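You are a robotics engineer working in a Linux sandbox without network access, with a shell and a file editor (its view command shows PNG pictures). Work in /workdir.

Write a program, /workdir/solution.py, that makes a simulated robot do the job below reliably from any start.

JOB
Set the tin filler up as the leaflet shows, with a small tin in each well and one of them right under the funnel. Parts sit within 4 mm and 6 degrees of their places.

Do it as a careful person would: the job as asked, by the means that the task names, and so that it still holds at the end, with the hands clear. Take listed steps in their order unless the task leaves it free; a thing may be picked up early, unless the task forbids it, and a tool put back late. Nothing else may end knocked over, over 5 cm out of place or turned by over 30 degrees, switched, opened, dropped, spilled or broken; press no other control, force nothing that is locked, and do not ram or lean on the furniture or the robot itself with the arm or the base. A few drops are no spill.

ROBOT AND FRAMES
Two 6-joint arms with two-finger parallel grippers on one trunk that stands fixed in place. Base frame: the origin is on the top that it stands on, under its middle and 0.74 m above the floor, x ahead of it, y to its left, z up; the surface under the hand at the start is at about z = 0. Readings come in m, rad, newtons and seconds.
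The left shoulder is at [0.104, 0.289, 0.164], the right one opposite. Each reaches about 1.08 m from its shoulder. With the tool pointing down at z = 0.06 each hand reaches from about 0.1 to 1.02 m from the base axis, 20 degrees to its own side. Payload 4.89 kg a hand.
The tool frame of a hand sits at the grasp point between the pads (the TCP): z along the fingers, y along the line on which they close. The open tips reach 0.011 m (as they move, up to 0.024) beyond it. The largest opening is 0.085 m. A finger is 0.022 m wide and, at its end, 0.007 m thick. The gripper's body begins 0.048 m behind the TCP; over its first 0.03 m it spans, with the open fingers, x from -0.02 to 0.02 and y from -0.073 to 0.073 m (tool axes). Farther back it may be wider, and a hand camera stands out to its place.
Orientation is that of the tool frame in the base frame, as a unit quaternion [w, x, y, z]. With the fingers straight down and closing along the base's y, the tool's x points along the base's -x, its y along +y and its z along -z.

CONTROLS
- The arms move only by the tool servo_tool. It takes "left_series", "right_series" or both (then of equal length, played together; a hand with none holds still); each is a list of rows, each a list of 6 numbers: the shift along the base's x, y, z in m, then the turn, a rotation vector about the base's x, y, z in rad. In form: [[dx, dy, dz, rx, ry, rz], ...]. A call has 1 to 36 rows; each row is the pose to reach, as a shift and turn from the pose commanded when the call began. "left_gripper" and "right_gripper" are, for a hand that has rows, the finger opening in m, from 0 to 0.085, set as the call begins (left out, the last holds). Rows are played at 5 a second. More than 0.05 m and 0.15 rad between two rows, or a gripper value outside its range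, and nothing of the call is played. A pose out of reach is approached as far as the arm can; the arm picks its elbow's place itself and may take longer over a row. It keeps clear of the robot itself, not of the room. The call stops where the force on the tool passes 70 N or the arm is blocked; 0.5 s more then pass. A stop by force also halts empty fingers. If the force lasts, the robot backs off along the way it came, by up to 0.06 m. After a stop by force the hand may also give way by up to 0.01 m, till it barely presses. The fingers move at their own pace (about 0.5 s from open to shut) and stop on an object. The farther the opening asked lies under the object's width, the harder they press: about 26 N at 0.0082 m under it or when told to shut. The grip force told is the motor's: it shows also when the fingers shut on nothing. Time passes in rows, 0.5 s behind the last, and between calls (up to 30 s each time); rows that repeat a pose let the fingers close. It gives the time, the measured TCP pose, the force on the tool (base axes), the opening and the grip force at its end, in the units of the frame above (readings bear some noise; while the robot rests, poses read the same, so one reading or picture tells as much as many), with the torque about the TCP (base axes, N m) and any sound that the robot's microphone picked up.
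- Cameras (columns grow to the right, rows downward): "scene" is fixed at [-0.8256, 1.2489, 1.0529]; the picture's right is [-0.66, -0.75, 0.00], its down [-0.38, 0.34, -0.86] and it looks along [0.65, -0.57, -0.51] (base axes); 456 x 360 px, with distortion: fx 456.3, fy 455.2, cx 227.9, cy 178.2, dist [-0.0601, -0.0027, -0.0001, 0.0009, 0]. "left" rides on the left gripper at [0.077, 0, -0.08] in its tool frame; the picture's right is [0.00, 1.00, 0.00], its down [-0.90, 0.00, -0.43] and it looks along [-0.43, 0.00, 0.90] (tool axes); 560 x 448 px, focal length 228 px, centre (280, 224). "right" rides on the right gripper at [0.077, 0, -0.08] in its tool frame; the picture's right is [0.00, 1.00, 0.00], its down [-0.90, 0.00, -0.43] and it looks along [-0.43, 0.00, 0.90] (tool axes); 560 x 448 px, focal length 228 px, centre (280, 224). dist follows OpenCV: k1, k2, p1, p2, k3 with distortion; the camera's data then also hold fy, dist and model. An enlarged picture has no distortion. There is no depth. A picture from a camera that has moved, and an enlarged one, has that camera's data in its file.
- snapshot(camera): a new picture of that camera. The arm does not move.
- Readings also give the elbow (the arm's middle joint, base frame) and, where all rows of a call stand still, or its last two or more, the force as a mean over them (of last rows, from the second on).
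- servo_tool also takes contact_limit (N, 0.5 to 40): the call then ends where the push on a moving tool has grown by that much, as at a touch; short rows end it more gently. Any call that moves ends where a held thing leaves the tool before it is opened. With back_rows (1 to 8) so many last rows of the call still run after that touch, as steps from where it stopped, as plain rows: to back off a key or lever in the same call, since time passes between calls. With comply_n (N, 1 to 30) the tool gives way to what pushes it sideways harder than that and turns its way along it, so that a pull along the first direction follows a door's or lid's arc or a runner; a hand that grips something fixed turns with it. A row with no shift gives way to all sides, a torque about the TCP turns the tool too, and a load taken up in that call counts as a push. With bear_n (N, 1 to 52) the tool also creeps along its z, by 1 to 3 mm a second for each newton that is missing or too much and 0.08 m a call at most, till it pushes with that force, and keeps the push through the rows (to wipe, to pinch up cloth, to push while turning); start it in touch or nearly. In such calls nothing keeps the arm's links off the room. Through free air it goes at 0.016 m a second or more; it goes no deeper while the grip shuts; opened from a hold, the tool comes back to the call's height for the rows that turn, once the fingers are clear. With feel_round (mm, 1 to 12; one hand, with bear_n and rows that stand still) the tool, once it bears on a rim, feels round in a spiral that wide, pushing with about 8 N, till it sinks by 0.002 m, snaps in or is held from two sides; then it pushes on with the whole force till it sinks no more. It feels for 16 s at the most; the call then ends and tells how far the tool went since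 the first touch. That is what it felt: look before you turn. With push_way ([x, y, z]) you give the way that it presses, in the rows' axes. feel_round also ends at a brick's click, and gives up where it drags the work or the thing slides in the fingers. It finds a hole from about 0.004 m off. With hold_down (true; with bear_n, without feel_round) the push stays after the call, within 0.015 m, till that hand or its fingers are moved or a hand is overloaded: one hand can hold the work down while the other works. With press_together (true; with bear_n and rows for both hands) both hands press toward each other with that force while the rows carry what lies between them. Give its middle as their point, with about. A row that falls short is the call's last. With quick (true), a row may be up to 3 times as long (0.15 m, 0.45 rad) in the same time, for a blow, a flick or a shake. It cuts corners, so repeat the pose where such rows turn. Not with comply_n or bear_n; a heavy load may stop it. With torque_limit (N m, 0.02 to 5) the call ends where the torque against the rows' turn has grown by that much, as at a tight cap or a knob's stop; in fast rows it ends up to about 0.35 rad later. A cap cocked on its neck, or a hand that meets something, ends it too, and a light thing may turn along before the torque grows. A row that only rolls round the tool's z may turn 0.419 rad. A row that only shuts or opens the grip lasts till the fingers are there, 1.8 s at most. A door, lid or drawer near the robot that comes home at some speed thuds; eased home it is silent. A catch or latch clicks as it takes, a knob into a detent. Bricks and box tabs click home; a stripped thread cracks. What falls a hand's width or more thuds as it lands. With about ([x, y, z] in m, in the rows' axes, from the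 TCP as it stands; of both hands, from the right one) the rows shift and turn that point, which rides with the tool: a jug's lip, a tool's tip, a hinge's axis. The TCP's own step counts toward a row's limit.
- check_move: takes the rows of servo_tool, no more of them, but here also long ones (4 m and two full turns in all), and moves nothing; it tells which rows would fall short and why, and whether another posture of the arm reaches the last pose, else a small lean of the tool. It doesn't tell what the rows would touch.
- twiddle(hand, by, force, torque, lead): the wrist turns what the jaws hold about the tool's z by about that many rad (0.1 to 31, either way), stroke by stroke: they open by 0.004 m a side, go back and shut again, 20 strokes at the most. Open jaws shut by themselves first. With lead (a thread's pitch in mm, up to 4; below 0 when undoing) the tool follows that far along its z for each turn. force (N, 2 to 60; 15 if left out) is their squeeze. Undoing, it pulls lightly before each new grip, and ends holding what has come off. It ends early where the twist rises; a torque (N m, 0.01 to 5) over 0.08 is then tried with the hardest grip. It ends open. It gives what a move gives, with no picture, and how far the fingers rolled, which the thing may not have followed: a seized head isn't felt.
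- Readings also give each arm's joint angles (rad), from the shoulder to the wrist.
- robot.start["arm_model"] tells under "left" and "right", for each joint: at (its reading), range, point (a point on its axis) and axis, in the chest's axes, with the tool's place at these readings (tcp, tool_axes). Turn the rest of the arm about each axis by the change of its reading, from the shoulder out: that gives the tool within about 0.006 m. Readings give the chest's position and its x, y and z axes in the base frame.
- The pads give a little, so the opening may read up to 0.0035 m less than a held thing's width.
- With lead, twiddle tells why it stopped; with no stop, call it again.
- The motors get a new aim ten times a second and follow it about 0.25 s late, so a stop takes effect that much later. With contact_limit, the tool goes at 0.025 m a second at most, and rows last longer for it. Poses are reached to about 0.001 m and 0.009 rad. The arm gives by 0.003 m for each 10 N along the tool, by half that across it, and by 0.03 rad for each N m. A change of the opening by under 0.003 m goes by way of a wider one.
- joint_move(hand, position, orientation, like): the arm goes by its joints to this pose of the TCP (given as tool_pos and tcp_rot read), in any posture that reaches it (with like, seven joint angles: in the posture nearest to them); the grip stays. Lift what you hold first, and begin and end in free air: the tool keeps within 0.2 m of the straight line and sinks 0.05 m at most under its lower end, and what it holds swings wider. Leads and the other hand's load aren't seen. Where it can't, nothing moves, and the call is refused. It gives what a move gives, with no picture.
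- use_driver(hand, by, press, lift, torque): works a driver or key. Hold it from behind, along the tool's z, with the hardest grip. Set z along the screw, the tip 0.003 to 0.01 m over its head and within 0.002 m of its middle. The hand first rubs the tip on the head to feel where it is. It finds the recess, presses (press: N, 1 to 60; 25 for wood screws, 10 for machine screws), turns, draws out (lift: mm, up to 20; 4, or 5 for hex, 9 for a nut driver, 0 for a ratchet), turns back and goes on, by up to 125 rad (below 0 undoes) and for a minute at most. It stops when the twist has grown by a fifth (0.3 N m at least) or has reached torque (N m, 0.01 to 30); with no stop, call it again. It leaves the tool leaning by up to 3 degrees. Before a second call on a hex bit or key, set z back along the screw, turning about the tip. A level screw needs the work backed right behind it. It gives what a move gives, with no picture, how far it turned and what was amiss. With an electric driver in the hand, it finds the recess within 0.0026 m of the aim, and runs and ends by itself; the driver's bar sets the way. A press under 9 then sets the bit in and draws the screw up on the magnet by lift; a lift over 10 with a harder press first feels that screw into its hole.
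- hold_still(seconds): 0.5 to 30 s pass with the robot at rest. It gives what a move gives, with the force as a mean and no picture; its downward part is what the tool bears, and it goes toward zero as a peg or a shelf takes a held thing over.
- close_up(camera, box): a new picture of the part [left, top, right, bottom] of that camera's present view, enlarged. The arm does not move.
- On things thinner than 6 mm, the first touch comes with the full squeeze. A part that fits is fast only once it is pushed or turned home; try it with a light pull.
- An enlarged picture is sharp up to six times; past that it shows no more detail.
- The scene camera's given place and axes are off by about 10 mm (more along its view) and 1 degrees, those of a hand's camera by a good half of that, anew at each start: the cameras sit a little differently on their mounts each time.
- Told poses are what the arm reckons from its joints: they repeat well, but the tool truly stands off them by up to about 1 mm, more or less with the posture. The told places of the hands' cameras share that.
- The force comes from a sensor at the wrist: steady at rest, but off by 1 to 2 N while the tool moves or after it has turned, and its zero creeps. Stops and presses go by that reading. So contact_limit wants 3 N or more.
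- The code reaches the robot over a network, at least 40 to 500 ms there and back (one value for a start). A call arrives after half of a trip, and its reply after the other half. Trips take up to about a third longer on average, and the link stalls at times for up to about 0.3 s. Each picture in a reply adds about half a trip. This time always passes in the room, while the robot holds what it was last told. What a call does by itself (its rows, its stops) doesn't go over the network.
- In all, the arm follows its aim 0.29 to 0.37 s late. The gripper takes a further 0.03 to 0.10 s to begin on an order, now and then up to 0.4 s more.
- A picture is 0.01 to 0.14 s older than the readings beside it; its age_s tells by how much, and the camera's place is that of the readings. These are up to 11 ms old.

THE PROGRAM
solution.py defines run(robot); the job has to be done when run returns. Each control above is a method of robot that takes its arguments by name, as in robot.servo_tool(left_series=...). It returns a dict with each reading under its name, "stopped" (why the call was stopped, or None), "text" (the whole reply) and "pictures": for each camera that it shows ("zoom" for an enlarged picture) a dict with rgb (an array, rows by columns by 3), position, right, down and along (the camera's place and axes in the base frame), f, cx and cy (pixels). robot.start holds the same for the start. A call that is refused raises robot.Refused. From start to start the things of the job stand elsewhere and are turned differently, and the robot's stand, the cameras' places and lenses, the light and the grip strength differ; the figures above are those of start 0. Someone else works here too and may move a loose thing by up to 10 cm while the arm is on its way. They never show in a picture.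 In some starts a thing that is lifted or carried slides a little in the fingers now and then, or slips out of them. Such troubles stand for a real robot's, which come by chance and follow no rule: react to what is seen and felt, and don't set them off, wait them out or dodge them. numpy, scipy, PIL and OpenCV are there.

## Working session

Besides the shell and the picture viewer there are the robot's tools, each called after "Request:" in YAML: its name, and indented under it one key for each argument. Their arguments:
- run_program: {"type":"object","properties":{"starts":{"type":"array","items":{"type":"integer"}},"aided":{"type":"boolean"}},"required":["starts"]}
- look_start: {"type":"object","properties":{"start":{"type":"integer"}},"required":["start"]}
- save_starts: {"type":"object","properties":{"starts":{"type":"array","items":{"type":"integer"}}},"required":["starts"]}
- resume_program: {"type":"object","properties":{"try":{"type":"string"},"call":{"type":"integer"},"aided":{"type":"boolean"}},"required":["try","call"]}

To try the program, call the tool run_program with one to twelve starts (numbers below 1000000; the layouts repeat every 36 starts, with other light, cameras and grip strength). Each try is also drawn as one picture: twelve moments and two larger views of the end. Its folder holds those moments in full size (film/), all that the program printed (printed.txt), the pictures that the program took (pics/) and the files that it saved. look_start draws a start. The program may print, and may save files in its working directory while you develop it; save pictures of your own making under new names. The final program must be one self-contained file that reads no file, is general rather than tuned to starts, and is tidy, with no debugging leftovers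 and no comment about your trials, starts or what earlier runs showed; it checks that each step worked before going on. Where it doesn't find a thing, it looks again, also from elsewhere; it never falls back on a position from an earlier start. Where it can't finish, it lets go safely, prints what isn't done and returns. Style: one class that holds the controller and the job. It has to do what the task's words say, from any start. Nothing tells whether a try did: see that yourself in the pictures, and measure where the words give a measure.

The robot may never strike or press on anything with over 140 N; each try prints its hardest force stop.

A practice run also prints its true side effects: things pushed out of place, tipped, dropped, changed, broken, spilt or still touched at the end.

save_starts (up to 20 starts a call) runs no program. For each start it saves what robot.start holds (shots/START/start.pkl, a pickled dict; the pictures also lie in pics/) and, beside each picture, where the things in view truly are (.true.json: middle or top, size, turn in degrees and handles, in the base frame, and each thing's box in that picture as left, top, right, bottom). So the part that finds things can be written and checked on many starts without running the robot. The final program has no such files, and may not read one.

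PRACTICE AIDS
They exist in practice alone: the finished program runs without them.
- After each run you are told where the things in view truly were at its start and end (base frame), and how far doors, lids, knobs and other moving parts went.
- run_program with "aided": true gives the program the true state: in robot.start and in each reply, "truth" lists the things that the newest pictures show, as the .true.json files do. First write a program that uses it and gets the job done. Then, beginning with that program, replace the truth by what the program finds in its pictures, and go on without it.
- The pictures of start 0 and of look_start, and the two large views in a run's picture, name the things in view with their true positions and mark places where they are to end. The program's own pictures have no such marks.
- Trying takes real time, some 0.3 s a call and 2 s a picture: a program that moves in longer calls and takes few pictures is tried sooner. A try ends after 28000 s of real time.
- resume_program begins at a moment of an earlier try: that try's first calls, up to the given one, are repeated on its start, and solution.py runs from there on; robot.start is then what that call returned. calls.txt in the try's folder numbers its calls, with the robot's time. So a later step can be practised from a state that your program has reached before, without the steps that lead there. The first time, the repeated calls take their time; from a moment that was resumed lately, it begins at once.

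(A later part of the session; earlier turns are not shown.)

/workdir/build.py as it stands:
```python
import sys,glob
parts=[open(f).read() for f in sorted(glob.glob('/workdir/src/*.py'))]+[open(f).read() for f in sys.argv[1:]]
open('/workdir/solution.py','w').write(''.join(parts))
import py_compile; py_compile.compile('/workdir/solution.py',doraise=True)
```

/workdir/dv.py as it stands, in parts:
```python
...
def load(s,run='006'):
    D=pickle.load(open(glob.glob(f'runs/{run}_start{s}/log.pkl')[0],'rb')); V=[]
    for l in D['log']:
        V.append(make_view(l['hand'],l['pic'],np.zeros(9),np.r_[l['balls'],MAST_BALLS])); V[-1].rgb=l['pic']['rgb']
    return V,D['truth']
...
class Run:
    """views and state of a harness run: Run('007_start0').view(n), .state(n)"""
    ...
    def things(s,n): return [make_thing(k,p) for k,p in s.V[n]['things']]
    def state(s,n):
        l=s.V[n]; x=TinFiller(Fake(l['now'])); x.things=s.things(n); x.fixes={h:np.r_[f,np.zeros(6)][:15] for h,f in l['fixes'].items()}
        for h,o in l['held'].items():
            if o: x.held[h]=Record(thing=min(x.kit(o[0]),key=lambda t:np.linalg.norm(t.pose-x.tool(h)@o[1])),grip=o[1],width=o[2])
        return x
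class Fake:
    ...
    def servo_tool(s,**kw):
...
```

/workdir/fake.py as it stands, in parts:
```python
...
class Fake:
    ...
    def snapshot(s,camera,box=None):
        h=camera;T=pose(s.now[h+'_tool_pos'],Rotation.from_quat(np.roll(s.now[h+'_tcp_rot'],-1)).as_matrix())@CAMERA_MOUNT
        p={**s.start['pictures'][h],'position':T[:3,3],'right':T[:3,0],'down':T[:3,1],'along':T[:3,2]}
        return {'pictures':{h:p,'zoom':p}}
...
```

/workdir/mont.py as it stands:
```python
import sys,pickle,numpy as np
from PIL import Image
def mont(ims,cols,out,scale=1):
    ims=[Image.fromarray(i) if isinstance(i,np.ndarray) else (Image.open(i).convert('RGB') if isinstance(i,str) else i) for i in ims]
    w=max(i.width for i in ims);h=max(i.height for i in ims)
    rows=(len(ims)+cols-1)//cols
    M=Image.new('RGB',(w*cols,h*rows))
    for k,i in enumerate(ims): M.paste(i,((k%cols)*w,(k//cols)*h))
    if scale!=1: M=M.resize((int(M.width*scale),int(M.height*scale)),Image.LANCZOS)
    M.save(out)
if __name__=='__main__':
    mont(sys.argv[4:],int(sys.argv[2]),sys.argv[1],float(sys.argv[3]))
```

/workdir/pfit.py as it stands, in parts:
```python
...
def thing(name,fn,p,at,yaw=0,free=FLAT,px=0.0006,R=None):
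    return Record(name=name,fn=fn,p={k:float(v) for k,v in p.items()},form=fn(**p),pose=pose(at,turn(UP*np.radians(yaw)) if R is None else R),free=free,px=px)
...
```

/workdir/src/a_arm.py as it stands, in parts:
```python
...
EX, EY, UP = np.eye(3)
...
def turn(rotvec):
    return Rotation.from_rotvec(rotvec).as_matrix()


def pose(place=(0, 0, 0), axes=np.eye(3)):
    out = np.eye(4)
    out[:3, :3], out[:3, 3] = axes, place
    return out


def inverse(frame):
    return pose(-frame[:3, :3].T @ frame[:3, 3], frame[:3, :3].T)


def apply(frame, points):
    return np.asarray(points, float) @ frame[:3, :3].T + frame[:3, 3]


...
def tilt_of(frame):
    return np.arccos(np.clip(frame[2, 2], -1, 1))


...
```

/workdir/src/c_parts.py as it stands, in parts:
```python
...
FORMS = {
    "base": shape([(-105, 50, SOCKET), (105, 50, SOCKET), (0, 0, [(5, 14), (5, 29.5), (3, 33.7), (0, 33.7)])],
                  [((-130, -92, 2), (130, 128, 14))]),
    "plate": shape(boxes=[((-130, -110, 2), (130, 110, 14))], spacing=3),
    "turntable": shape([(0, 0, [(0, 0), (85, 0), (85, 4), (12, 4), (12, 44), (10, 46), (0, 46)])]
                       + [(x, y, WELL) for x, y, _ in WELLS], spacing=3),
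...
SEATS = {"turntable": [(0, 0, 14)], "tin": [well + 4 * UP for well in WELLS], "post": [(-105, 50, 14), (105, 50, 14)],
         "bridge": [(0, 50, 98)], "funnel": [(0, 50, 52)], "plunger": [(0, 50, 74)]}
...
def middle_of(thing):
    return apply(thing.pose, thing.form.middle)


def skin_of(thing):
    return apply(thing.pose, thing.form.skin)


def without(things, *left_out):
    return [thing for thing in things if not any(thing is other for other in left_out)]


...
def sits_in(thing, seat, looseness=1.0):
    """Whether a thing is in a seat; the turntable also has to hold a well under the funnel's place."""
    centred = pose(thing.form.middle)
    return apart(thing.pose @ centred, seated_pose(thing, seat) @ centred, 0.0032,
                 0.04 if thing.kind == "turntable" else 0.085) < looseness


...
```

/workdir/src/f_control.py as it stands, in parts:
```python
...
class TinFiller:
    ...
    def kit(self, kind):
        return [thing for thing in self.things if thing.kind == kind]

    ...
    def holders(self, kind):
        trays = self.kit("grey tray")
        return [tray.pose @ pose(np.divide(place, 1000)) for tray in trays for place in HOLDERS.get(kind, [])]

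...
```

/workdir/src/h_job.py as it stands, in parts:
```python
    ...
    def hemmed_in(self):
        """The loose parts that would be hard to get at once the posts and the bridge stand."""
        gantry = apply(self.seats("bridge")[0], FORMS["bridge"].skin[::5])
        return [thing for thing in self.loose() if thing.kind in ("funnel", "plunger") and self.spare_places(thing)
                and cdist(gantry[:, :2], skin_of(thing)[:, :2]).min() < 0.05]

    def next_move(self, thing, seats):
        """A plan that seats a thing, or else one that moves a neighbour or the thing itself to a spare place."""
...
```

View /workdir/v/a.png

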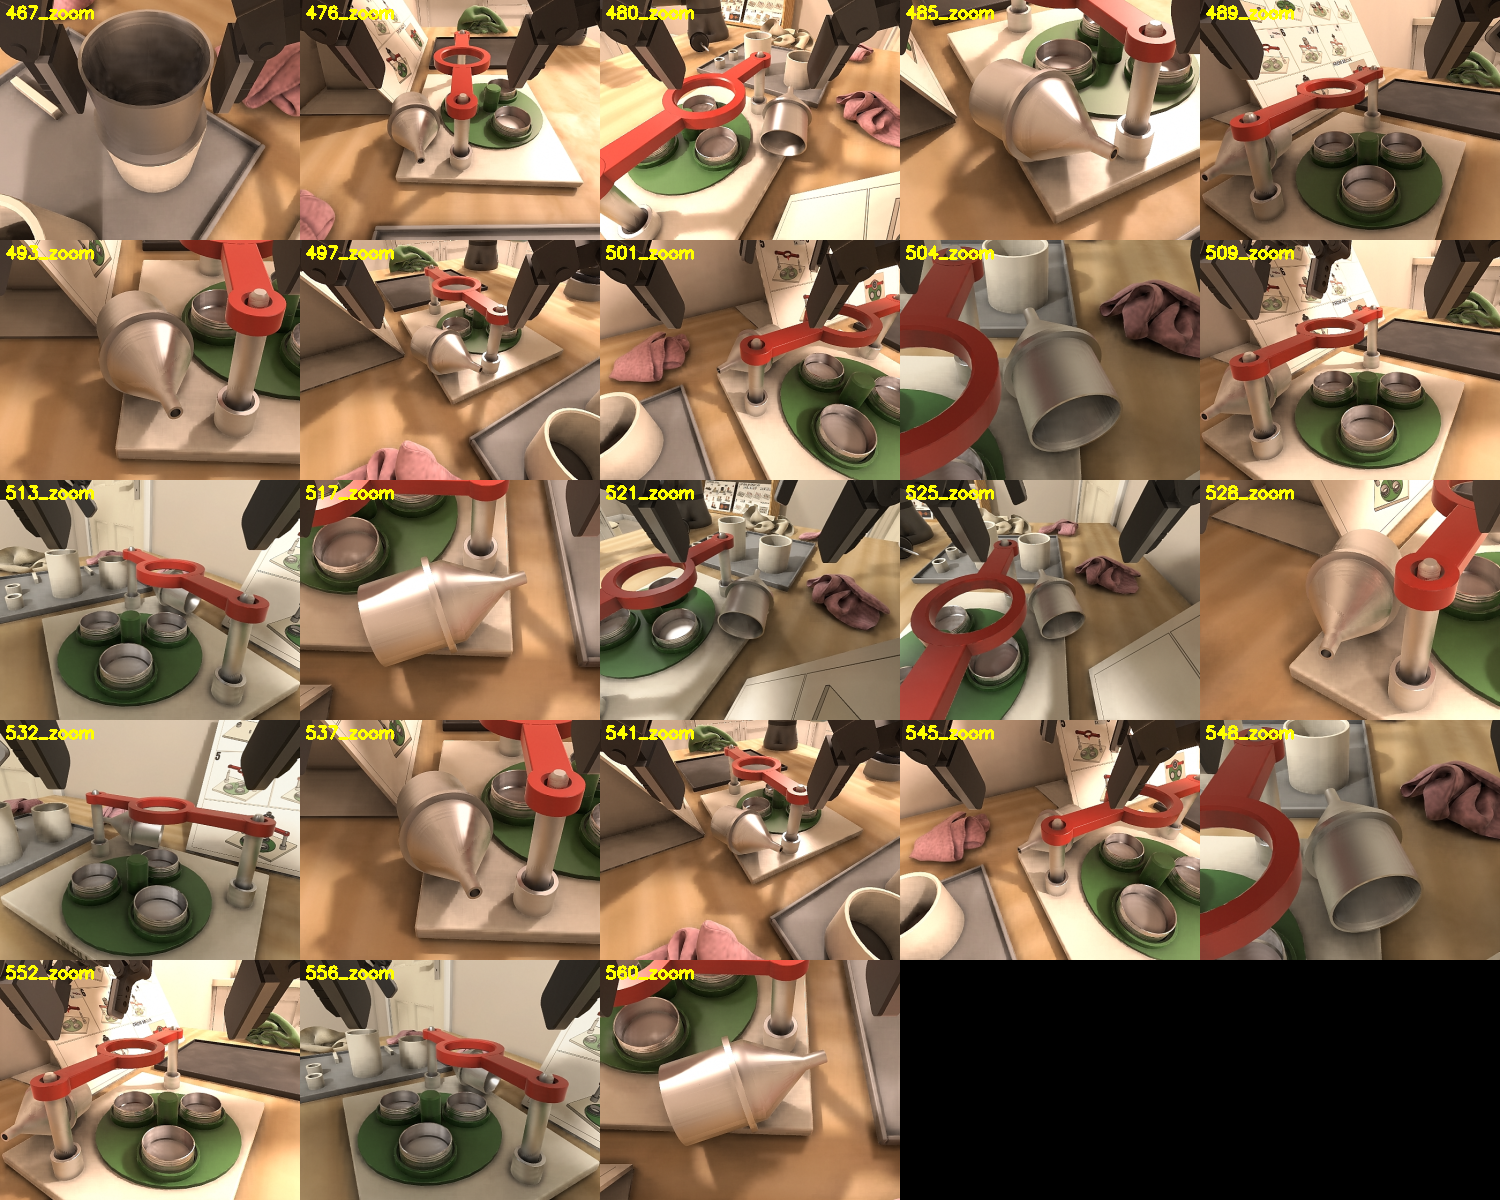

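```bash
cd /workdir && cp solution.py solution_031.py && cat > probe_lift.py <<'EOF'
import numpy as np
def run(robot):
    def show(tag,o):
        print(tag,round(o['t'],1),[(h[0],np.round(o[h+'_tool_pos'],3).tolist(),o[h+'_wrist_force'],o[h+'_width'],o[h+'_grasp_force']) for h in ('left',)],o.get('stopped'),o.get('sound'))
    show('start',robot.start)
    robot.snapshot(camera='left')
    for i in range(5):
        o=robot.servo_tool(left_series=[[0,0,0.005*(k+1),0,0,0] for k in range(4)],contact_limit=18); show('up',o)
        robot.snapshot(camera='left')
    for i in range(2):
        for s in (1,-1):
            o=robot.servo_tool(left_series=[[0,s*d,0,0,0,0] for d in (0.01,0.03,0.06,0.08,0.09)]); show('side',o)
        robot.snapshot(camera='left')
EOF
cp probe_lift.py solution.py; ls *.py | tr '\n' ' '; sed -n 1,45p src/c_parts.py
```

```text
build.py cmp.py dev1.py dev_survey.py dev_tail.py dv.py e1.py e2.py e3.py e4.py e5.py ed.py fake.py geo1.py geo2.py geo3.py geo4.py last.py lib0.py ls_truth.py mont.py ov.py pfit.py pfit2.py pics.py probe_lift.py probe_tail.py solution.py solution_024.py solution_030.py solution_031.py t1.py t10.py t11.py t12.py t13.py t14.py t2.py t20.py t21.py t22.py t23.py t24.py t25.py t26.py t27.py t28.py t3.py t30.py t31.py t32.py t33.py t34.py t35.py t36.py t37.py t38.py t4.py t40.py t41.py t42.py t43.py t44.py t45.py t5.py t6.py t7.py t8.py t9.py tail_t.py unused.py 

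# ---------------------------------------------------------------- the kit (shapes in mm)

SOCKET = [(13.3, 14), (13.3, 36.3), (10, 36.3), (8.3, 33.5), (8.3, 14)]
WELL = [(31, 4), (31, 12), (28.9, 12), (27, 10), (27, 4)]
EYELET = [(5.7, 0), (14.3, 0), (14.3, 12), (7.6, 12), (5.7, 9.6), (5.7, 0)]
WELLS = [50 * heading(angle) for angle in np.radians([90, 210, 330])]
TRAY = [((-116, -146, 0), (116, 146, 5)), ((-120, -150, 0), (120, -146, 12)), ((-120, 146, 0), (120, 150, 12)),
        ((-120, -150, 0), (-116, 150, 12)), ((116, -150, 0), (120, 150, 12))]
TRAY_TUBES = [(x, y, [(outer, 5), (outer, top), (inner, top), (inner, 5)]) for x, y, outer, inner, top in
              [(50, 90, 33, 28, 65), (50, -15, 30.2, 25.5, 89.5), (75, -110, 13, 9.8, 27), (15, -110, 13, 9.8, 27)]]
FORMS = {
    "base": shape([(-105, 50, SOCKET), (105, 50, SOCKET), (0, 0, [(5, 14), (5, 29.5), (3, 33.7), (0, 33.7)])],
                  [((-130, -92, 2), (130, 128, 14))]),
    "plate": shape(boxes=[((-130, -110, 2), (130, 110, 14))], spacing=3),
    "turntable": shape([(0, 0, [(0, 0), (85, 0), (85, 4), (12, 4), (12, 44), (10, 46), (0, 46)])]
                       + [(x, y, WELL) for x, y, _ in WELLS], spacing=3),
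    "tin": shape([(0, 0, [(0, 0), (25.2, 0), (25.9, 13.8), (25.6, 20), (24.6, 20), (24.8, 3), (23.6, 1.5), (0, 1.5)])]),
    "post": shape([(0, 0, [(0, 0), (6.2, 0), (8, 2), (8, 84.5), (5, 84.5), (5, 98.7), (3, 102), (0, 102)])], spacing=1),
    "bridge": shape([(0, 0, [(28.8, 0), (38.5, 0), (38.5, 12), (30.6, 12), (28.8, 9.5), (28.8, 0)]),
                     (105, 0, EYELET), (-105, 0, EYELET)],
                    [((37, -10.5, 0), (96, 10.5, 12)), ((-96, -10.5, 0), (-37, 10.5, 12))]),
    "funnel": shape([(0, 0, [(0, 0), (4.8, 0), (4.8, 16), (28, 50), (28, 58.5), (33, 58.5), (33, 62.7), (28, 62.7),
                             (28, 106), (26.3, 106), (25, 50), (0, 15)])]),
    "plunger": shape([(0, 0, [(0, 0), (1, 0), (3, 4), (3, 76), (22.2, 76), (24.5, 80.5), (24.5, 84), (28.8, 84),
                              (28.8, 86.5), (27, 89), (3, 89), (3, 97.5), (11, 97.5), (11.8, 99), (11.8, 112.5),
                              (8.8, 116), (0, 116)])], spacing=1.5),
    "grey tray": shape(TRAY_TUBES, TRAY + [((-100, y - 4, 5), (-40, y + 4, 17)) for y in (-65, 65)], spacing=4),
    "black tray": shape(boxes=TRAY, spacing=4),
    "leaflet": shape(boxes=[((0, -210, -2), (297, 210, 0))], spacing=4),
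}
LEAFLET_SLOPE = turn(-EY * np.radians(62.5))
FIXTURES = ("base", "leaflet", "grey tray", "black tray")
# The leaflet's steps in their order, with each part's places on the base (the tins': on the turntable).
SEATS = {"turntable": [(0, 0, 14)], "tin": [well + 4 * UP for well in WELLS], "post": [(-105, 50, 14), (105, 50, 14)],
         "bridge": [(0, 50, 98)], "funnel": [(0, 50, 52)], "plunger": [(0, 50, 74)]}
# How far above its place a part's close fit begins, how deep a tip goes in, and after which turn a part looks the same.
ENTRY = {"turntable": 21, "tin": 8, "post": 24, "bridge": 17, "funnel": 20, "plunger": 25}
DEPTH = {**ENTRY, "funnel": 58, "plunger": 84}
SYMMETRY = {"turntable": 120, "bridge": 180}
# Where the grey tray keeps parts upright.
HOLDERS = {"post": [(75, -110, 5), (15, -110, 5)], "funnel": [(50, 90, 7)], "plunger": [(50, -15, 7)]}
# The tilts at which parts lie steadily on their sides (degrees).
LYING = {"tin": [90], "post": [90], "funnel": [96], "plunger": [72]}
```

Request:
resume_program:
  try: "031_start268"
  call: 358
  aided: true

```text
start 268: the program ran to its end; ended at 879 s after 17 calls; force stops 0; side effects: none; picture: runs/032_start268/film.png
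truly, at the start (base frame, m): filler base middle [0.407, 0.008, 0.018], turned -92.0 degrees; turntable middle [0.424, -0.275, 0.028], turned -164.0 degrees; small tin middle [0.212, -0.123, 0.01], turned 69.0 degrees; small tin middle [0.12, -0.236, 0.01], turned -75.0 degrees; small tin middle [0.266, -0.277, 0.015], turned 134.0 degrees; filler post middle [0.267, 0.287, 0.056], turned -90.0 degrees; funnel bridge middle [0.377, 0.373, 0.023], turned 0.0 degrees; dropping funnel middle [0.391, 0.171, 0.034], turned -35.0 degrees; pink sock middle [0.615, 0.208, 0.016], its own corners (two of the hem, then the upper outer ends) [[0.684, 0.198, 0.01], [0.577, 0.188, 0.049], [0.658, 0.207, 0.002], [0.659, 0.152, 0.009]], the middle of its top edge [0.611, 0.252, 0.001], 40% lying open; filler leaflet middle [0.64, -0.205, 0.133], turned -90.0 degrees; grey parts tray middle [0.377, 0.303, 0.045], turned -90.0 degrees; black parts tray middle [0.365, -0.295, 0.006], turned -90.0 degrees; pink sock middle [0.547, 0.501, 0.011], its own corners (two of the hem, then the upper outer ends) [[0.469, 0.463, 0.003], [0.573, 0.498, 0.019], [0.566, 0.484, 0.002], [0.55, 0.503, 0.001]], the middle of its top edge [0.549, 0.582, 0.005], 45% lying open
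truly, at the end (base frame, m): filler base middle [0.407, 0.008, 0.018], turned -92.0 degrees; turntable middle [0.389, 0.009, 0.037], turned -92.0 degrees; small tin middle [0.363, -0.033, 0.028], turned 82.0 degrees; small tin middle [0.367, 0.054, 0.028], turned -33.0 degrees; small tin middle [0.44, 0.007, 0.028], turned 162.0 degrees; filler post middle [0.435, -0.098, 0.065], turned -129.0 degrees; filler post middle [0.443, 0.112, 0.065], turned -108.0 degrees; funnel bridge middle [0.44, 0.007, 0.104], turned -92.0 degrees; dropping funnel middle [0.467, 0.346, 0.058], turned -141.0 degrees; plunger middle [0.164, 0.278, 0.029], turned -120.0 degrees; grey parts tray middle [0.377, 0.303, 0.045], turned -90.0 degrees; pink sock middle [0.547, 0.501, 0.011], its own corners (two of the hem, then the upper outer ends) [[0.469, 0.463, 0.003], [0.573, 0.498, 0.019], [0.566, 0.484, 0.002], [0.55, 0.503, 0.001]], the middle of its top edge [0.549, 0.582, 0.005], 45% lying open; pink sock middle [0.615, 0.208, 0.016], its own corners (two of the hem, then the upper outer ends) [[0.684, 0.198, 0.01], [0.577, 0.188, 0.049], [0.658, 0.207, 0.002], [0.659, 0.152, 0.009]], the middle of its top edge [0.611, 0.252, 0.001], 40% lying open; cream muslin middle [0.33, 0.504, 0.017], its own corners [[0.439, 0.47, 0.001], [0.339, 0.488, 0.001], [0.252, 0.587, 0.002], [0.359, 0.456, 0.051]], 24% lying open; black parts tray middle [0.365, -0.295, 0.006], turned -90.0 degrees; filler leaflet middle [0.64, -0.205, 0.133], turned -90.0 degrees
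truly, parts that move: door lever turns from 0 (shut) to 40 (open) degrees: -0 at the start, -0 to -0 on the way, -0 at the end
start 860.9 [('l', [0.467, 0.255, 0.098], [0.1, 0.3, -0.1], 0.0556, 16.5)] None None
up 862.9 [('l', [0.467, 0.254, 0.117], [-0.2, -0.4, -0.8], 0.0556, 20.9)] None None
up 864.9 [('l', [0.467, 0.254, 0.136], [-0.2, 0.4, -1.5], 0.0556, 20.9)] None None
up 866.8 [('l', [0.467, 0.254, 0.157], [0.3, 0.2, -0.4], 0.0556, 21.3)] None None
up 868.8 [('l', [0.467, 0.254, 0.177], [-0.7, 0.1, -0.7], 0.0556, 20.0)] None None
up 870.8 [('l', [0.467, 0.254, 0.197], [0.4, -0.2, -0.8], 0.0556, 20.5)] None None
side 873.0 [('l', [0.467, 0.344, 0.197], [0.5, -0.5, 0.2], 0.054, 2.3)] None None
side 874.2 [('l', [0.467, 0.341, 0.197], [0.2, 0.0, 0.0], 0.0473, 0.0)] stopped in row 3 (left hand): the held thing left the tool; the commanded pose is now the measured one None
side 876.4 [('l', [0.466, 0.431, 0.197], [0.6, -0.3, 0.1], 0.0473, 0.0)] None None
side 878.3 [('l', [0.467, 0.341, 0.197], [0.4, -0.2, 0.3], 0.0473, 0.1)] None None
```

```bash
cd /workdir && python3 build.py && cmp solution.py solution_031.py && cat fake.py | head -60; for f in t40 t41 t42 t43 t44 t45; do echo "== $f"; head -c 1500 $f.py; done; cat ed.py
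```

```text
# kinematic stand-in for dry runs of the planner
import pickle,sys,time
exec(open('solution.py').read())
class Fake:
    class Refused(Exception): pass
    def __init__(s,n): s.start=pickle.load(open(f'shots/{n}/start.pkl','rb')); s.now=dict(s.start); s.t=0; s.calls=0
    def servo_tool(s,**kw):
        h='left' if 'left_series' in kw else 'right'; rows=np.array(kw[h+'_series']); assert len(rows)<=36
        d=np.diff(np.r_[np.zeros((1,6)),rows],axis=0); assert np.linalg.norm(d[:,:3],axis=1).max()<0.05 and np.linalg.norm(d[:,3:],axis=1).max()<0.15
        T=pose(s.now[h+'_tool_pos'],Rotation.from_quat(np.roll(s.now[h+'_tcp_rot'],-1)).as_matrix()); T=stepped(T,rows[-1])
        s.now=dict(s.now); s.now[h+'_tool_pos']=T[:3,3]; s.now[h+'_tcp_rot']=np.roll(Rotation.from_matrix(T[:3,:3]).as_quat(),1); s.t+=len(rows)/5+0.5; s.calls+=1
        if h+'_gripper' in kw: s.now[h+'_width']=kw[h+'_gripper']
        return s.now
    def snapshot(s,camera,box=None):
        h=camera;T=pose(s.now[h+'_tool_pos'],Rotation.from_quat(np.roll(s.now[h+'_tcp_rot'],-1)).as_matrix())@CAMERA_MOUNT
        p={**s.start['pictures'][h],'position':T[:3,3],'right':T[:3,0],'down':T[:3,1],'along':T[:3,2]}
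        return {'pictures':{h:p,'zoom':p}}
    close_up=snapshot
if __name__=='__main__':
  for n in (0,5,6,7,8,10,28):
    r=Fake(n);x=TinFiller(r);t=time.time();w,c=x.survey();print(n,len(w),len(c),r.t,r.calls,time.time()-t)
== t40
from dv import *
import json,re
def rawview(r,n,things):
    f=glob.glob(f'runs/{r}/pics/{n:03d}_*.png')[0]; j=json.load(open(f[:-3]+'json')); rgb=np.asarray(Image.open(f).convert('RGB'))
    told=pose(j['position'],np.column_stack([j['right'],j['down'],j['along']])); tool=told@inverse(CAMERA_MOUNT); b=hand_balls(OPEN)
    v=make_view('left',PARKED[0],{**j,'rgb':rgb},NO_FIX,np.c_[apply(tool,b[:,:3]),b[:,3]]); v.rgb=rgb; v.n=n
    fit_cameras([v],things,MOUNT_SPREAD,FIXED,(0.02,0.012,0.008,0.005,0.003,0.002,0.0015)); return v
def scene239():
    B=pose([0.4,-0.01,0],turn(UP*np.radians(-91)))@pose([0,-0.018,0]); TT=B@pose([0,0,0.014])
    return [make_thing('base',B),make_thing('turntable',TT),make_thing('post',B@pose([-0.105,0.05,0.014]))]+[make_thing('tin',TT@pose((w+4*UP)/1000)) for w in WELLS]
if __name__=='__main__':
    th=scene239(); print([int(f.split('/')[-1].split('_')[0]) for f in sorted(glob.glob('runs/027_start239/pics/[34]*.png'))])
    V=[rawview('027_start239',n,th) for n in map(int,sys.argv[1:])]
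    F=sorted(search(V,'post',th,np.array([[0.25,-0.25],[0.6,0.1]]),[],True),key=lambda t:-t.support)
    for t in F[:6]: print(round(t.support,3),middle_of(t),t.pose[:3,2])
    cv2.imwrite('v/a.png',np.hstack([draw(v,th+F[:1]) for v in V[-2:]])[...,::-1])
== t41
from t40 import *
form=FORMS['post']; FL=pose(2*form.middle,turn(np.pi*EY))
def scan(V,frame,oth):
    masks=[explained(v,oth) for v in V]; f=refit(V,'post',frame,oth,masks=masks); out=[]
    for way in (f.pose,f.pose@FL):
        sl=np.arange(-0.03,0.031,0.0015); s=[support(V,masks,'post',fit(V,form,way@pose(UP*d),FIXED,(),oth)) for d in sl]
        r=fit(V,form,way@pose(UP*sl[np.argmax(s)]),LOOSE,(0.003,0.0015),oth); out.append((sl[np.argmax(s)]*1000,max(s),support(V,masks,'post',r),r.pose))
    return f,out
if sys.argv[1]=='a':
    th=scene239(); T=pose([0.4321,-0.0783,0.037],swing(UP,unit(np.array([-0.0148,-0.9496,0.313]))))@pose(-form.middle)
    for ns in ([321,323],[330,332],[400,402],[404,408],[410,412],[425,428],[324,326,328],[416,421,423]):
        V=[rawview('027_start239',n,th) for n in ns]
        for G in (T,T@FL):
            t=time.time(); f,o=scan(V,G,th); print(ns,f'{f.support:.2f}',*[f'| {a:5.1f} {b:.2f} {c:.2f} y{apply(P,form.middle)[1]*1000:.0f} {P[1,2]:+.1f}' for a,b,c,P in o],f'{time.time()-t:.1f}s')
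else:
    for d in sorted(glob.glob('runs/02[1-3]*/log.pkl')+glob.glob('runs/010_start3/log.pkl')):
        R=Run(d.split('/')[1]); L=[]
        for m in re.finditer(r'refit post \[([0-9, ]+)\] sup 0.([2-9])',open(R.dir+'/trace.txt').read()):
            ns=eval('['+m[1]+']'); V=[R.view(n) for n in ns]; th=R.things(ns[-1])
            for p in [t for t in th if t.kind=='post']:
                if sum(in_sight(v,skin_of(p)).mean() for v in V)<1: continue
   == t42
from t40 import *
form=FORMS['post']; FL=pose(2*form.middle,turn(np.pi*EY))
def ev(r,c): return sum(np.mean(agreement(m)-c)*m.share for m in r.matches if m)
def scan(V,frame,oth):
    masks=[explained(v,oth) for v in V]; f=refit(V,'post',frame,oth,masks=masks); out=[]
    for way in (f.pose,f.pose@FL):
        rs=[fit(V,form,way@pose(UP*d),FIXED,(),oth) for d in np.arange(-0.021,0.022,0.0015)]
        out.append([max(support(V,masks,'post',r) for r in rs)]+[max(ev(r,c) for r in rs)/max(f.share,2) for c in (0.2,0.3,0.4)])
    return f,np.subtract(*out)
np.set_printoptions(precision=3)
if sys.argv[1]=='a':
    th=scene239(); T=pose([0.4321,-0.0783,0.037],swing(UP,unit(np.array([-0.0148,-0.9496,0.313]))))@pose(-form.middle)
    for ns in ([321,323],[330,332],[400,402],[410,412],[416,421,423]):
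        V=[rawview('027_start239',n,th) for n in ns]; f,o=scan(V,T@FL,th); print('lying',ns,f'{f.support:.2f}',o)
    for ns in ([449,450],[456,457],[459,461,463],[465,467]):
        V=[rawview('027_start239',n,th) for n in ns]; f,o=scan(V,th[0].pose@pose([0.105,0.05,0.014]),th); print('upside down',ns,f'{f.support:.2f} {f.share:.2f}',o)
else:
    L=[]
    for d in sorted(glob.glob('runs/02[1-3]*/log.pkl')+glob.glob('runs/010_start3/log.pkl')):
        R=Run(d.split('/')[1])
        for m in set(re.findall(r'refit post \[([0-9, ]+)\] sup 0.[2-9]',open(R.dir+'/trace.txt').read())):
            ns=eval('['+m+']'); V=[R.view(n) for n in ns]; th=R.things(ns[-1])
            for p in [t for t i== t43
from dv import *
import re
form=FORMS['post']; L=[]
for d in sorted(glob.glob('runs/02[0-3]*/log.pkl')+glob.glob('runs/01[6-9]*/log.pkl'))[int(sys.argv[1])::2]:
    R=Run(d.split('/')[1])
    for m in sorted(set(re.findall(r' fit post \[([0-9]+, [0-9]+)\]',open(R.dir+'/trace.txt').read()))):
        ns=eval('['+m+']'); x=R.state(ns[0]); h=[h for h in HANDS if x.held[h]][0]; V=[R.view(n) for n in ns]; it=iter(V); x.look=lambda *a:next(it)
        hold=x.held[h]; hold.source=x.tool(h); tr=R.V[ns[0]]['truth']+R.V[ns[1]]['truth']; e0=evec(hold.thing,tr)
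        try: x.watch(h,OTHER[h],hold.thing.pose)
        except Setback as e: print(R.dir,ns,e); continue
        e1=evec(hold.thing,tr); e2=evec(make_thing('post',fit_ends(V,form,[hold.thing.pose],x.standing())),tr); L.append((e1[2],e2[2]))
        if max(abs(e0[2]),abs(e1[2]),abs(e2[2]))>2.5: print(R.dir[-12:],ns,e0,e1,e2,flush=True)
print(len(L),np.percentile(np.abs(L),[50,90,99],axis=0).T)
== t44
from dv import *
import json
for n in (112,134,136,144,194,197,206,236):
    j=json.load(open(f'runs/027_start241/pics/{n}_zoom.json')); T=pose(j['position'],np.column_stack([j['right'],j['down'],j['along']]))
    print(n,T[:3,3],(T@inverse(CAMERA_MOUNT))[:3,3])
== t45
from t40 import *
R=Run('029_start239')
if sys.argv[1]=='a':
    x=R.state(412); th=scene239(); p=min(x.kit('post'),key=lambda t:t.pose[1,3]); x.clearing=[np.array([0.415+a,-0.295+b,0.005]) for a,b in ((-0.04,0),(0.02,0.04),(0.02,-0.04))]
    for ns in ([456,457],[459,461,463]):
        p.pose=x.seats('post')[1]; V=[rawview('027_start239',n,th) for n in ns]
        print(ns,x.remeasure(p,V),np.degrees(tilt_of(p.pose)).round(),middle_of(p),x.seated(p))
    for _ in range(2):
        pl=x.next_move(p,x.seats('post')[1:]); print(pl.thing.kind,pl.hand,pl.take[:3,3],pl.take[:3,2],'->',pl.goal[:3,3],np.degrees(tilt_of(pl.goal))); pl.thing.pose=pl.goal
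else:
    x=R.state(100); ns=[n for n in R.V if n<=44]; V=[R.view(n,x.fixes[R.V[n]['hand']]) for n in ns]
    x.things=[t for t in x.things if t.kind in FIXTURES]; x.lost=[x.things[0]]
    for k in ('turntable','bridge','tin','funnel','plunger','post'):
        x.identify(k,V); print(k,[(middle_of(t).round(3).tolist(),x.seated(t)) for t in x.kit(k)])
def sub(f,a,b):
    f=f if '.' in f else [g for g in __import__('glob').glob('/workdir/src/'+f+'_*.py')][0]
    s=open(f).read(); assert s.count(a)==1,(f,s.count(a),a); open(f,'w').write(s.replace(a,b))
def span(f,a,z,b):
    f=f if '.' in f else [g for g in __import__('glob').glob('/workdir/src/'+f+'_*.py')][0]
    s=open(f).read(); i=s.index(a); j=s.index(z,i+1); open(f,'w').write(s[:i]+b+s[j:])
```

```bash
cd /workdir && grep -n "def resting_poses" -A22 src/e_search.py; grep -n "TABLE" src/*.py | head; ls runs/*/log.pkl | wc -l; ls runs/*/log.pkl | tail -12
```

```text
83:def resting_poses(kind, tilts, height):
84-    """Poses of a thing that rests with its middle above the origin."""
85-    form, (step, period) = FORMS[kind], RESTING[kind][2:4]
86-    poses = []
87-    for tilt in tilts:
88-        leaning = turn(EY * np.radians(tilt))
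89-        lift = height - (form.skin @ leaning[2]).min()
90-        for yaw in [0] if form.round and tilt % 180 == 0 else np.arange(0, period, step) - period // 2:
91-            axes = turn(UP * np.radians(yaw)) @ leaning
92-            poses.append(pose(np.r_[-(axes @ form.middle)[:2], lift], axes))
93-    return np.array(poses)
94-
95-
96-def rough_search(views, masks, kind, poses, region, count):
97-    """The most likely poses of a thing, from a grid of places and the given orientations."""
98-    form, step, pad = FORMS[kind], RESTING[kind][4], 100
99-    ticks = [np.arange(low + 3 * step, high + 3 * step, 6 * step) for low, high in zip(*region)]
100-    cells = np.array(list(itertools.product(*ticks, [0])))
101-    within = np.array(list(itertools.product(*[(np.arange(6) - 2.5) * step] * 2, [0])))
102-    middles = poses[:, :3, :3] @ form.middle + poses[:, :3, 3]
103-    votes = np.zeros((len(poses), len(cells), len(within)), np.int32)
104-    for view, mask in zip(views, masks):
105-        pixels, depth = project(view, cells + middles.mean(0))
src/e_search.py:8:TABLE = np.array([[-0.04, -0.52], [0.68, 0.62]])
src/e_search.py:221:    for guess in rough_search(wide, masks, "plate", resting_poses("plate", [0], 0.002), TABLE, 10):
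src/g_look.py:98:            return TABLE
src/g_look.py:99:        return np.array([[TABLE[0, 0], min(sides) - 0.27], [TABLE[1, 0], max(sides) + 0.27]])
88
runs/022_start108/log.pkl
runs/022_start109/log.pkl
runs/022_start114/log.pkl
runs/022_start118/log.pkl
runs/023_start110/log.pkl
runs/023_start117/log.pkl
runs/023_start121/log.pkl
runs/023_start124/log.pkl
runs/023_start129/log.pkl
runs/023_start132/log.pkl
runs/023_start141/log.pkl
runs/029_start239/log.pkl
```

```bash
cd /workdir && cat dv.py; ls -d runs/*/log.pkl | tr '\n' ' '; grep -l "next_move" t*.py; sed -n 1,20p src/e_search.py
```

```text
import pickle,time,glob,os,sys
from PIL import Image
for f in sorted(glob.glob('/workdir/src/*.py')): exec(compile(open(f).read(),f,'exec')) if os.path.basename(f)<'f' else None
exec(compile(''.join(open(f).read() for f in sorted(glob.glob('/workdir/src/[f-z]*.py'))),'ctl','exec'))
from mont import mont
np.set_printoptions(precision=4,suppress=True,linewidth=170)
KN={'filler base':'base','turntable':'turntable','small tin':'tin','filler post':'post','funnel bridge':'bridge','dropping funnel':'funnel','plunger':'plunger','grey parts tray':'grey tray','black parts tray':'black tray','filler leaflet':'leaflet'}
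def draw(view,things,scale=1):
    im=cv2.resize(view.rgb,None,fx=scale,fy=scale,interpolation=cv2.INTER_CUBIC)
    for t in things:
        m=edge_matches(view,t.form,t.pose,0.001,without(things,t),2000)
        if m is None: continue
        for p,a in zip(m.pixels,agreement(m)):
            cv2.circle(im,tuple((((p+.5)*scale-.5)*16).round().astype(int)),10,(0,255,255) if a>0.4 else (255,0,255),-1,cv2.LINE_AA,4)
    return im[::-1,::-1].copy()
def load(s,run='006'):
    D=pickle.load(open(glob.glob(f'runs/{run}_start{s}/log.pkl')[0],'rb')); V=[]
    for l in D['log']:
        V.append(make_view(l['hand'],l['pic'],np.zeros(9),np.r_[l['balls'],MAST_BALLS])); V[-1].rgb=l['pic']['rgb']
    return V,D['truth']
def evec(t,truth):
    c=middle_of(t); cs=[x for x in truth if KN.get(x['name'])==t.kind]
    if not cs: return None
    x=min(cs,key=lambda x:np.linalg.norm(c-x['centre'])); return ((c-x['centre'])*1000).round(1)
class Run:
    """views and state of a harness run: Run('007_start0').view(n), .state(n)"""
    def __init__(s,name): s.dir='/workdir/runs/'+name; s.D=pickle.load(open(s.dir+'/log.pkl','rb')); s.V=s.D['views']
    def view(s,n,fix=None):
        l=s.V[n]; files=[f for f in sorted(glob.glob(s.dir+'/pics/*.png')) if not os.path.basename(f).startswith('000')]
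        rgb=np.asarray(Image.open(files[sorted(s.V).index(n)]).convert('RGB'))
        v=make_view(l['hand'],np.delete(l['now'][l['hand']+'_joint angles'],2),{**l['pic'],'rgb':rgb},np.r_[l['fix'] if fix is None else fix,np.zeros(6)][:15],l['balls']); v.rgb=rgb; v.n=n; return v
    def things(s,n): return [make_thing(k,p) for k,p in s.V[n]['things']]
    def state(s,n):
        l=s.V[n]; x=TinFiller(Fake(l['now'])); x.things=s.things(n); x.fixes={h:np.r_[f,np.zeros(6)][:15] for h,f in l['fixes'].items()}
        for h,o in l['held'].items():
            if o: x.held[h]=Record(thing=min(x.kit(o[0]),key=lambda t:np.linalg.norm(t.pose-x.tool(h)@o[1])),grip=o[1],width=o[2])
        return x
class Fake:
    class Refused(Exception): pass
    def __init__(s,start): s.start=start; s.now=dict(start); s.t=0; s.calls=0; s.minw={h:0 for h in HANDS}
    def servo_tool(s,**kw):
        h='left' if 'left_series' in kw else 'right'; rows=np.array(kw[h+'_series']); assert len(rows)<=36
        d=np.diff(np.r_[np.zeros((1,6)),rows],axis=0); assert np.linalg.norm(d[:,:3],axis=1).max()<0.05 and np.linalg.norm(d[:,3:],axis=1).max()<0.15
        T=pose(s.now[h+'_tool_pos'],Rotation.from_quat(np.roll(s.now[h+'_tcp_rot'],-1)).as_matrix()); T=stepped(T,rows[-1])
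        s.now=dict(s.now); s.now[h+'_tool_pos']=T[:3,3]; s.now[h+'_tcp_rot']=np.roll(Rotation.from_matrix(T[:3,:3]).as_quat(),1); s.t+=len(rows)/5+0.5; s.calls+=1
        s.now[h+'_joint angles']=np.insert(arm_joints(h,T)[0],2,0); s.now['stopped']=None
        if h+'_gripper' in kw: s.now[h+'_width']=max(kw[h+'_gripper'],s.minw[h])
        return s.now
runs/004_start0/log.pkl runs/004_start1/log.pkl runs/004_start6/log.pkl runs/005_start27/log.pkl runs/006_start0/log.pkl runs/006_start10/log.pkl runs/006_start11/log.pkl runs/006_start12/log.pkl runs/006_start15/log.pkl runs/006_start2/log.pkl runs/006_start20/log.pkl runs/006_start21/log.pkl runs/006_start24/log.pkl runs/006_start26/log.pkl runs/006_start7/log.pkl runs/006_start8/log.pkl runs/007_start12/log.pkl runs/007_start15/log.pkl runs/007_start20/log.pkl runs/008_start12/log.pkl runs/008_start15/log.pkl runs/008_start20/log.pkl runs/009_start0/log.pkl runs/009_start10/log.pkl runs/009_start15/log.pkl runs/009_start26/log.pkl runs/009_start7/log.pkl runs/009_start8/log.pkl runs/010_start0/log.pkl runs/010_start1/log.pkl runs/010_start10/log.pkl runs/010_start2/log.pkl runs/010_start3/log.pkl runs/010_start4/log.pkl runs/011_start11/log.pkl runs/011_start13/log.pkl runs/011_start14/log.pkl runs/011_start4/log.pkl runs/011_start5/log.pkl runs/011_start9/log.pkl runs/015_start11/log.pkl runs/015_start16/log.pkl runs/015_start17/log.pkl runs/015_start18/log.pkl runs/015_start19/log.pkl runs/015_start21/log.pkl runs/016_start20/log.pkl runs/016_start22/log.pkl runs/016_start23/log.pkl runs/016_start24/log.pkl runs/016_start25/log.pkl runs/016_start27/log.pkl runs/017_start64/log.pkl runs/017_start65/log.pkl runs/017_start66/log.pkl runs/017_start67/log.pkl runs/017_start68/log.pkl runs/017_start69/log.pkl runs/019_start39/log.pkl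 runs/019_start42/log.pkl runs/019_start43/log.pkl runs/019_start69/log.pkl runs/019_start70/log.pkl runs/019_start71/log.pkl runs/020_start38/log.pkl runs/020_start69/log.pkl runs/020_start83/log.pkl runs/020_start88/log.pkl runs/021_start38/log.pkl runs/021_start47/log.pkl runs/021_start60/log.pkl runs/021_start72/log.pkl runs/021_start88/log.pkl runs/022_start103/log.pkl runs/022_start106/log.pkl runs/022_start107/log.pkl runs/022_start108/log.pkl runs/022_start109/log.pkl runs/022_start114/log.pkl runs/022_start118/log.pkl runs/023_start110/log.pkl runs/023_start117/log.pkl runs/023_start121/log.pkl runs/023_start124/log.pkl runs/023_start129/log.pkl runs/023_start132/log.pkl runs/023_start141/log.pkl runs/029_start239/log.pkl t45.py
t6.py


# ---------------------------------------------------------------- searching

BINS = 12
FIXED, SNUG = freedom(0, 0), freedom([0.0012, 0.0012, 0.0003], [0, 0, 0.04])
FLAT, LOOSE = freedom([0.01, 0.01, 0], [0, 0, 0.08]), freedom([0.008, 0.008, 0.004], 0.12)
TABLE = np.array([[-0.04, -0.52], [0.68, 0.62]])
TIN_FLOOR = 0.0005, 0.0035  # the heights of the edges that show only through a tin's open end
# How each thing may rest: usual and rare tilts, step and period of its turn (degrees), step of its place (m).
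RESTING = {
    "plate": ([0], [], 6, 180, 0.014), "base": ([0], [], 5, 360, 0.01), "leaflet": ([-62.5], [], 4, 40, 0.01),
    "grey tray": ([0], [], 5, 360, 0.01), "black tray": ([0], [], 5, 180, 0.01),
    "turntable": ([0], [], 10, 120, 0.007), "bridge": ([0, -8, 8], [-18, 18, -28, 28], 5, 180, 0.008),
    "tin": ([0], [20, 90, 160, 180], 15, 360, 0.004), "post": ([0], [75, 90, 105], 8, 360, 0.004),
    "funnel": ([0, 64, 76, 95], [25, 45, 115, 180], 15, 360, 0.007),
    "plunger": ([0, 73, 90, 123], [25, 50, 105, 150, 180], 12, 360, 0.006),
}
```

```bash
cd /workdir && cat > drops.py <<'EOF'
from dv import *
from scipy.optimize import minimize
RUNS=['021_start38','021_start47','021_start60','021_start72','021_start88','022_start103','022_start106','022_start107','022_start109','022_start114','022_start118','023_start117','023_start121','023_start129','023_start141','029_start239']
COM={'funnel':0.062,'plunger':0.085,'tin':0.007,'post':0.046,'bridge':0.006,'turntable':0.006}
_R={}
def world(run,kind):
    """the state in which the last part of this kind is carried"""
    R=_R.get(run) or _R.setdefault(run,Run(run)); ns=sorted(R.V); x=R.state(ns[-1])
    first=[n for n in ns if sum(k in SEATS for k,p in R.V[n]['things'])==9][0]; early=R.things(first)
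    order=list(SEATS); later=order[order.index(kind)+1:]
    x.things=[t for t in x.things if t.kind not in later]+[t for t in early if t.kind in later]
    tt=[t for t in early if t.kind=='turntable'][0]; x.clearing=[tt.pose[:3,3]+[a,b,0] for a,b in ((-0.04,0),(0.02,0.04),(0.02,-0.04))]
    if kind in('bridge','funnel','post'):
        for t in x.hemmed_in(): t.pose=x.holders(t.kind)[0]
    th=x.kit(kind)[-1]; return x,th,th.pose.copy(),[t for t in early if t.kind==kind][-1]
def heightmap(things):
    H=np.zeros((500,700),np.float32)
    for t in things:
        if t.kind=='leaflet' or (t.kind in('bridge','funnel') and t.pose[2,3]>0.045 and tilt_of(t.pose)<0.1): continue
        p=skin_of(t); i=((p[:,:2]-[-0.2,-0.65])/0.002).round().astype(int); np.maximum.at(H,(i[:,0],i[:,1]),p[:,2])
    return cv2.morphologyEx(H,cv2.MORPH_CLOSE,np.ones((4,4)))
def settle(kind,H,xy,tilt,yaw):
    sk=FORMS[kind].skin-[0,0,COM[kind]]
    def P(v):
        Rm=turn(UP*(yaw+v[3]*0.3))@turn(EY*(tilt+v[2]))@turn(EX*v[4]*(kind in('bridge','turntable','tin'))); c=np.r_[xy+v[:2]*0.02,0]; p=sk@Rm.T+c
        i=np.clip(((p[:,:2]-[-0.2,-0.65])/0.002).round().astype(int),0,[499,699]); return Rm,c+UP*(H[i[:,0],i[:,1]]-p[:,2]).max()
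    r=minimize(lambda v:P(v)[1][2]+0.003*np.hypot(*v[:2])+0.002*abs(v[3])+0.004*max(abs(v[2])-.5,0)*10,np.zeros(5),method='Nelder-Mead',options=dict(initial_simplex=np.r_[np.zeros((1,5)),np.eye(5)*0.25],maxfev=400,xatol=2e-3,fatol=1e-5))
    Rm,c=P(r.x); return pose(c-Rm@[0,0,COM[kind]],Rm),c[2]
def sample(kind,count,seed=0):
    rng=np.random.default_rng(seed); out=[]
    while len(out)<count:
        run=RUNS[len(out)%len(RUNS)]; x,th,seat,src=world(run,kind); oth=without(x.things,th); H=heightmap(oth)
        s=rng.uniform(0,1.3).clip(0,1) if 0 else min(rng.uniform(0,1.3),1)
        xy=(middle_of(src)*(1-s)+seat[:3,3]*s)[:2]+rng.normal(size=2)*0.06
        if not(0.05<xy[0]<0.64): continue
        tilt=np.radians(rng.choice({'funnel':[96,96,63],'plunger':[72,72,123],'tin':[0,0,180,90],'post':[90],'bridge':[0],'turntable':[0]}[kind]))
        T,z=settle(kind,H,xy,tilt,rng.uniform(0,6.28))
        if z>{'funnel':0.058,'plunger':0.052,'tin':0.045,'post':0.04,'bridge':0.045,'turntable':0.04}[kind]: continue
        tall=np.concatenate([skin_of(t) for t in oth if t.kind in('leaflet','bridge','funnel')])
        if cKDTree(tall).query(apply(T,FORMS[kind].skin))[0].min()<0.003: continue
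        lf=x.kit('leaflet')[0]; q=apply(inverse(lf.pose),apply(T,FORMS[kind].middle))
        if q[2]<0 and abs(q[1])<0.21: continue
        out.append((run,T))
    return out
if __name__=='__main__':
    D={k:sample(k,n) for k,n in (('funnel',96),('plunger',96),('post',48),('tin',48),('bridge',32),('turntable',16))}
    pickle.dump(D,open('drops.pkl','wb'))
EOF
cat > t50.py <<'EOF'
from drops import *
D=pickle.load(open('drops.pkl','rb'))
for kind in sys.argv[1].split(','):
    bad=[]; only=eval(sys.argv[2]) if len(sys.argv)>2 else range(len(D[kind]))
    for i in only:
        run,T=D[kind][i]; x,th,seat,src=world(run,kind); th.pose=T.copy(); t=time.time()
        seats=[s for s in x.seats(kind) if not any(sits_in(o,s) for o in x.kit(kind))]
        if not seats: continue
        try: p=x.next_move(th,seats); r=f'{p.thing.kind} w{p.width*1000:.0f} o{p.opening*1000:.0f} c{p.cost:.1f} '+('seat' if any(p.goal is s for s in seats) else 'spare')
        except Setback as e: r='NONE'; bad.append(i)
        print(kind,i,run[4:],(apply(inverse(x.kit('base')[0].pose),middle_of(th))*1000).round(),round(np.degrees(tilt_of(T))),r,f'{time.time()-t:.1f}s',flush=True)
    print('BAD',kind,len(bad),len(only),bad,flush=True)
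EOF
export OMP_NUM_THREADS=1 OPENBLAS_NUM_THREADS=1; time python3 drops.py && (timeout 500 python3 t50.py funnel,tin,bridge > o50a.txt & timeout 500 python3 t50.py plunger,post,turntable > o50b.txt; wait); grep -h -E 'NONE|BAD' o50a.txt o50b.txt; tail -qn1 o50a.txt o50b.txt
```

```text
funnel 0 start38 [-77.  33.  47.] 70 NONE 8.5s
funnel 2 start60 [66. 57. 48.] 67 NONE 3.9s
funnel 3 start72 [-37.  32.  56.] 88 NONE 9.1s
funnel 4 start88 [-104.   99.   42.] 67 NONE 3.6s
funnel 6 start106 [-162.   73.   32.] 72 NONE 3.4s
funnel 9 start114 [77. 74. 47.] 91 NONE 4.6s
funnel 16 start38 [40. 20. 56.] 84 NONE 3.9s
funnel 21 start103 [-89.  83.  48.] 97 NONE 4.0s
funnel 26 start118 [-179.   27.   45.] 95 NONE 3.5s
funnel 29 start129 [48. 87. 47.] 85 NONE 3.8s
funnel 30 start141 [48. 49. 46.] 67 NONE 6.3s
funnel 35 start72 [-24. 104.  47.] 90 NONE 11.0s
funnel 40 start109 [-74.  36.  44.] 61 NONE 3.5s
funnel 44 start121 [-114.    0.   42.] 67 NONE 3.9s
funnel 50 start60 [156.  24.  28.] 67 NONE 3.4s
funnel 52 start88 [-176.   -6.   46.] 97 NONE 3.6s
funnel 63 start239 [43. 65. 52.] 102 NONE 3.5s
funnel 65 start47 [-52.  54.  53.] 82 NONE 5.5s
funnel 67 start72 [43. 85. 43.] 68 NONE 9.3s
funnel 69 start103 [66. 58. 51.] 89 NONE 3.6s
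funnel 71 start107 [-21. 125.  42.] 67 NONE 4.6s
funnel 73 start114 [-68.  50.  44.] 61 NONE 4.7s
funnel 81 start47 [-51.  46.  51.] 67 NONE 4.0s
funnel 86 start106 [107.  98.  39.] 56 NONE 3.8s
funnel 90 start118 [-44.  91.  50.] 67 NONE 3.4s
funnel 91 start117 [-48.  38.  51.] 92 NONE 3.7s
funnel 95 start239 [-72.  60.  52.] 97 NONE 3.1s
BAD funnel 27 96 [0, 2, 3, 4, 6, 9, 16, 21, 26, 29, 30, 35, 40, 44, 50, 52, 63, 65, 67, 69, 71, 73, 81, 86, 90, 91, 95]
BAD tin 0 48 []
bridge 26 start118 [-276.  119.   44.] 90 NONE 1.9s
BAD bridge 1 32 [26]
plunger 2 start60 [68. 60. 36.] 69 NONE 7.0s
plunger 15 start239 [-206. -123.   45.] 123 NONE 19.5s
plunger 19 start72 [-76. 110.  28.] 63 NONE 9.0s
plunger 20 start88 [-68.  33.  44.] 83 NONE 7.3s
plunger 24 start109 [-124.  108.   28.] 63 NONE 9.7s
plunger 32 start38 [-92. 110.  28.] 63 NONE 10.1s
plunger 55 start107 [-26.   4.  37.] 72 NONE 7.4s
plunger 68 start88 [24. 47. 44.] 85 NONE 6.6s
plunger 74 start118 [-41.  55.  38.] 80 NONE 6.2s
plunger 87 start107 [-65.  25.  36.] 69 NONE 6.7s
BAD plunger 10 96 [2, 15, 19, 20, 24, 32, 55, 68, 74, 87]
post 13 start129 [-179.  -10.    8.] 90 NONE 5.1s
post 15 start239 [-78.  18.  26.] 88 NONE 7.2s
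post 27 start117 [ -61. -106.    8.] 90 NONE 3.1s
post 39 start107 [-42. 144.   8.] 90 NONE 2.6s
BAD post 4 48 [13, 15, 27, 39]
BAD bridge 1 32 [26]
BAD post 4 48 [13, 15, 27, 39]
real	0m32.879s
user	0m30.336s
sys	0m0.216s
```

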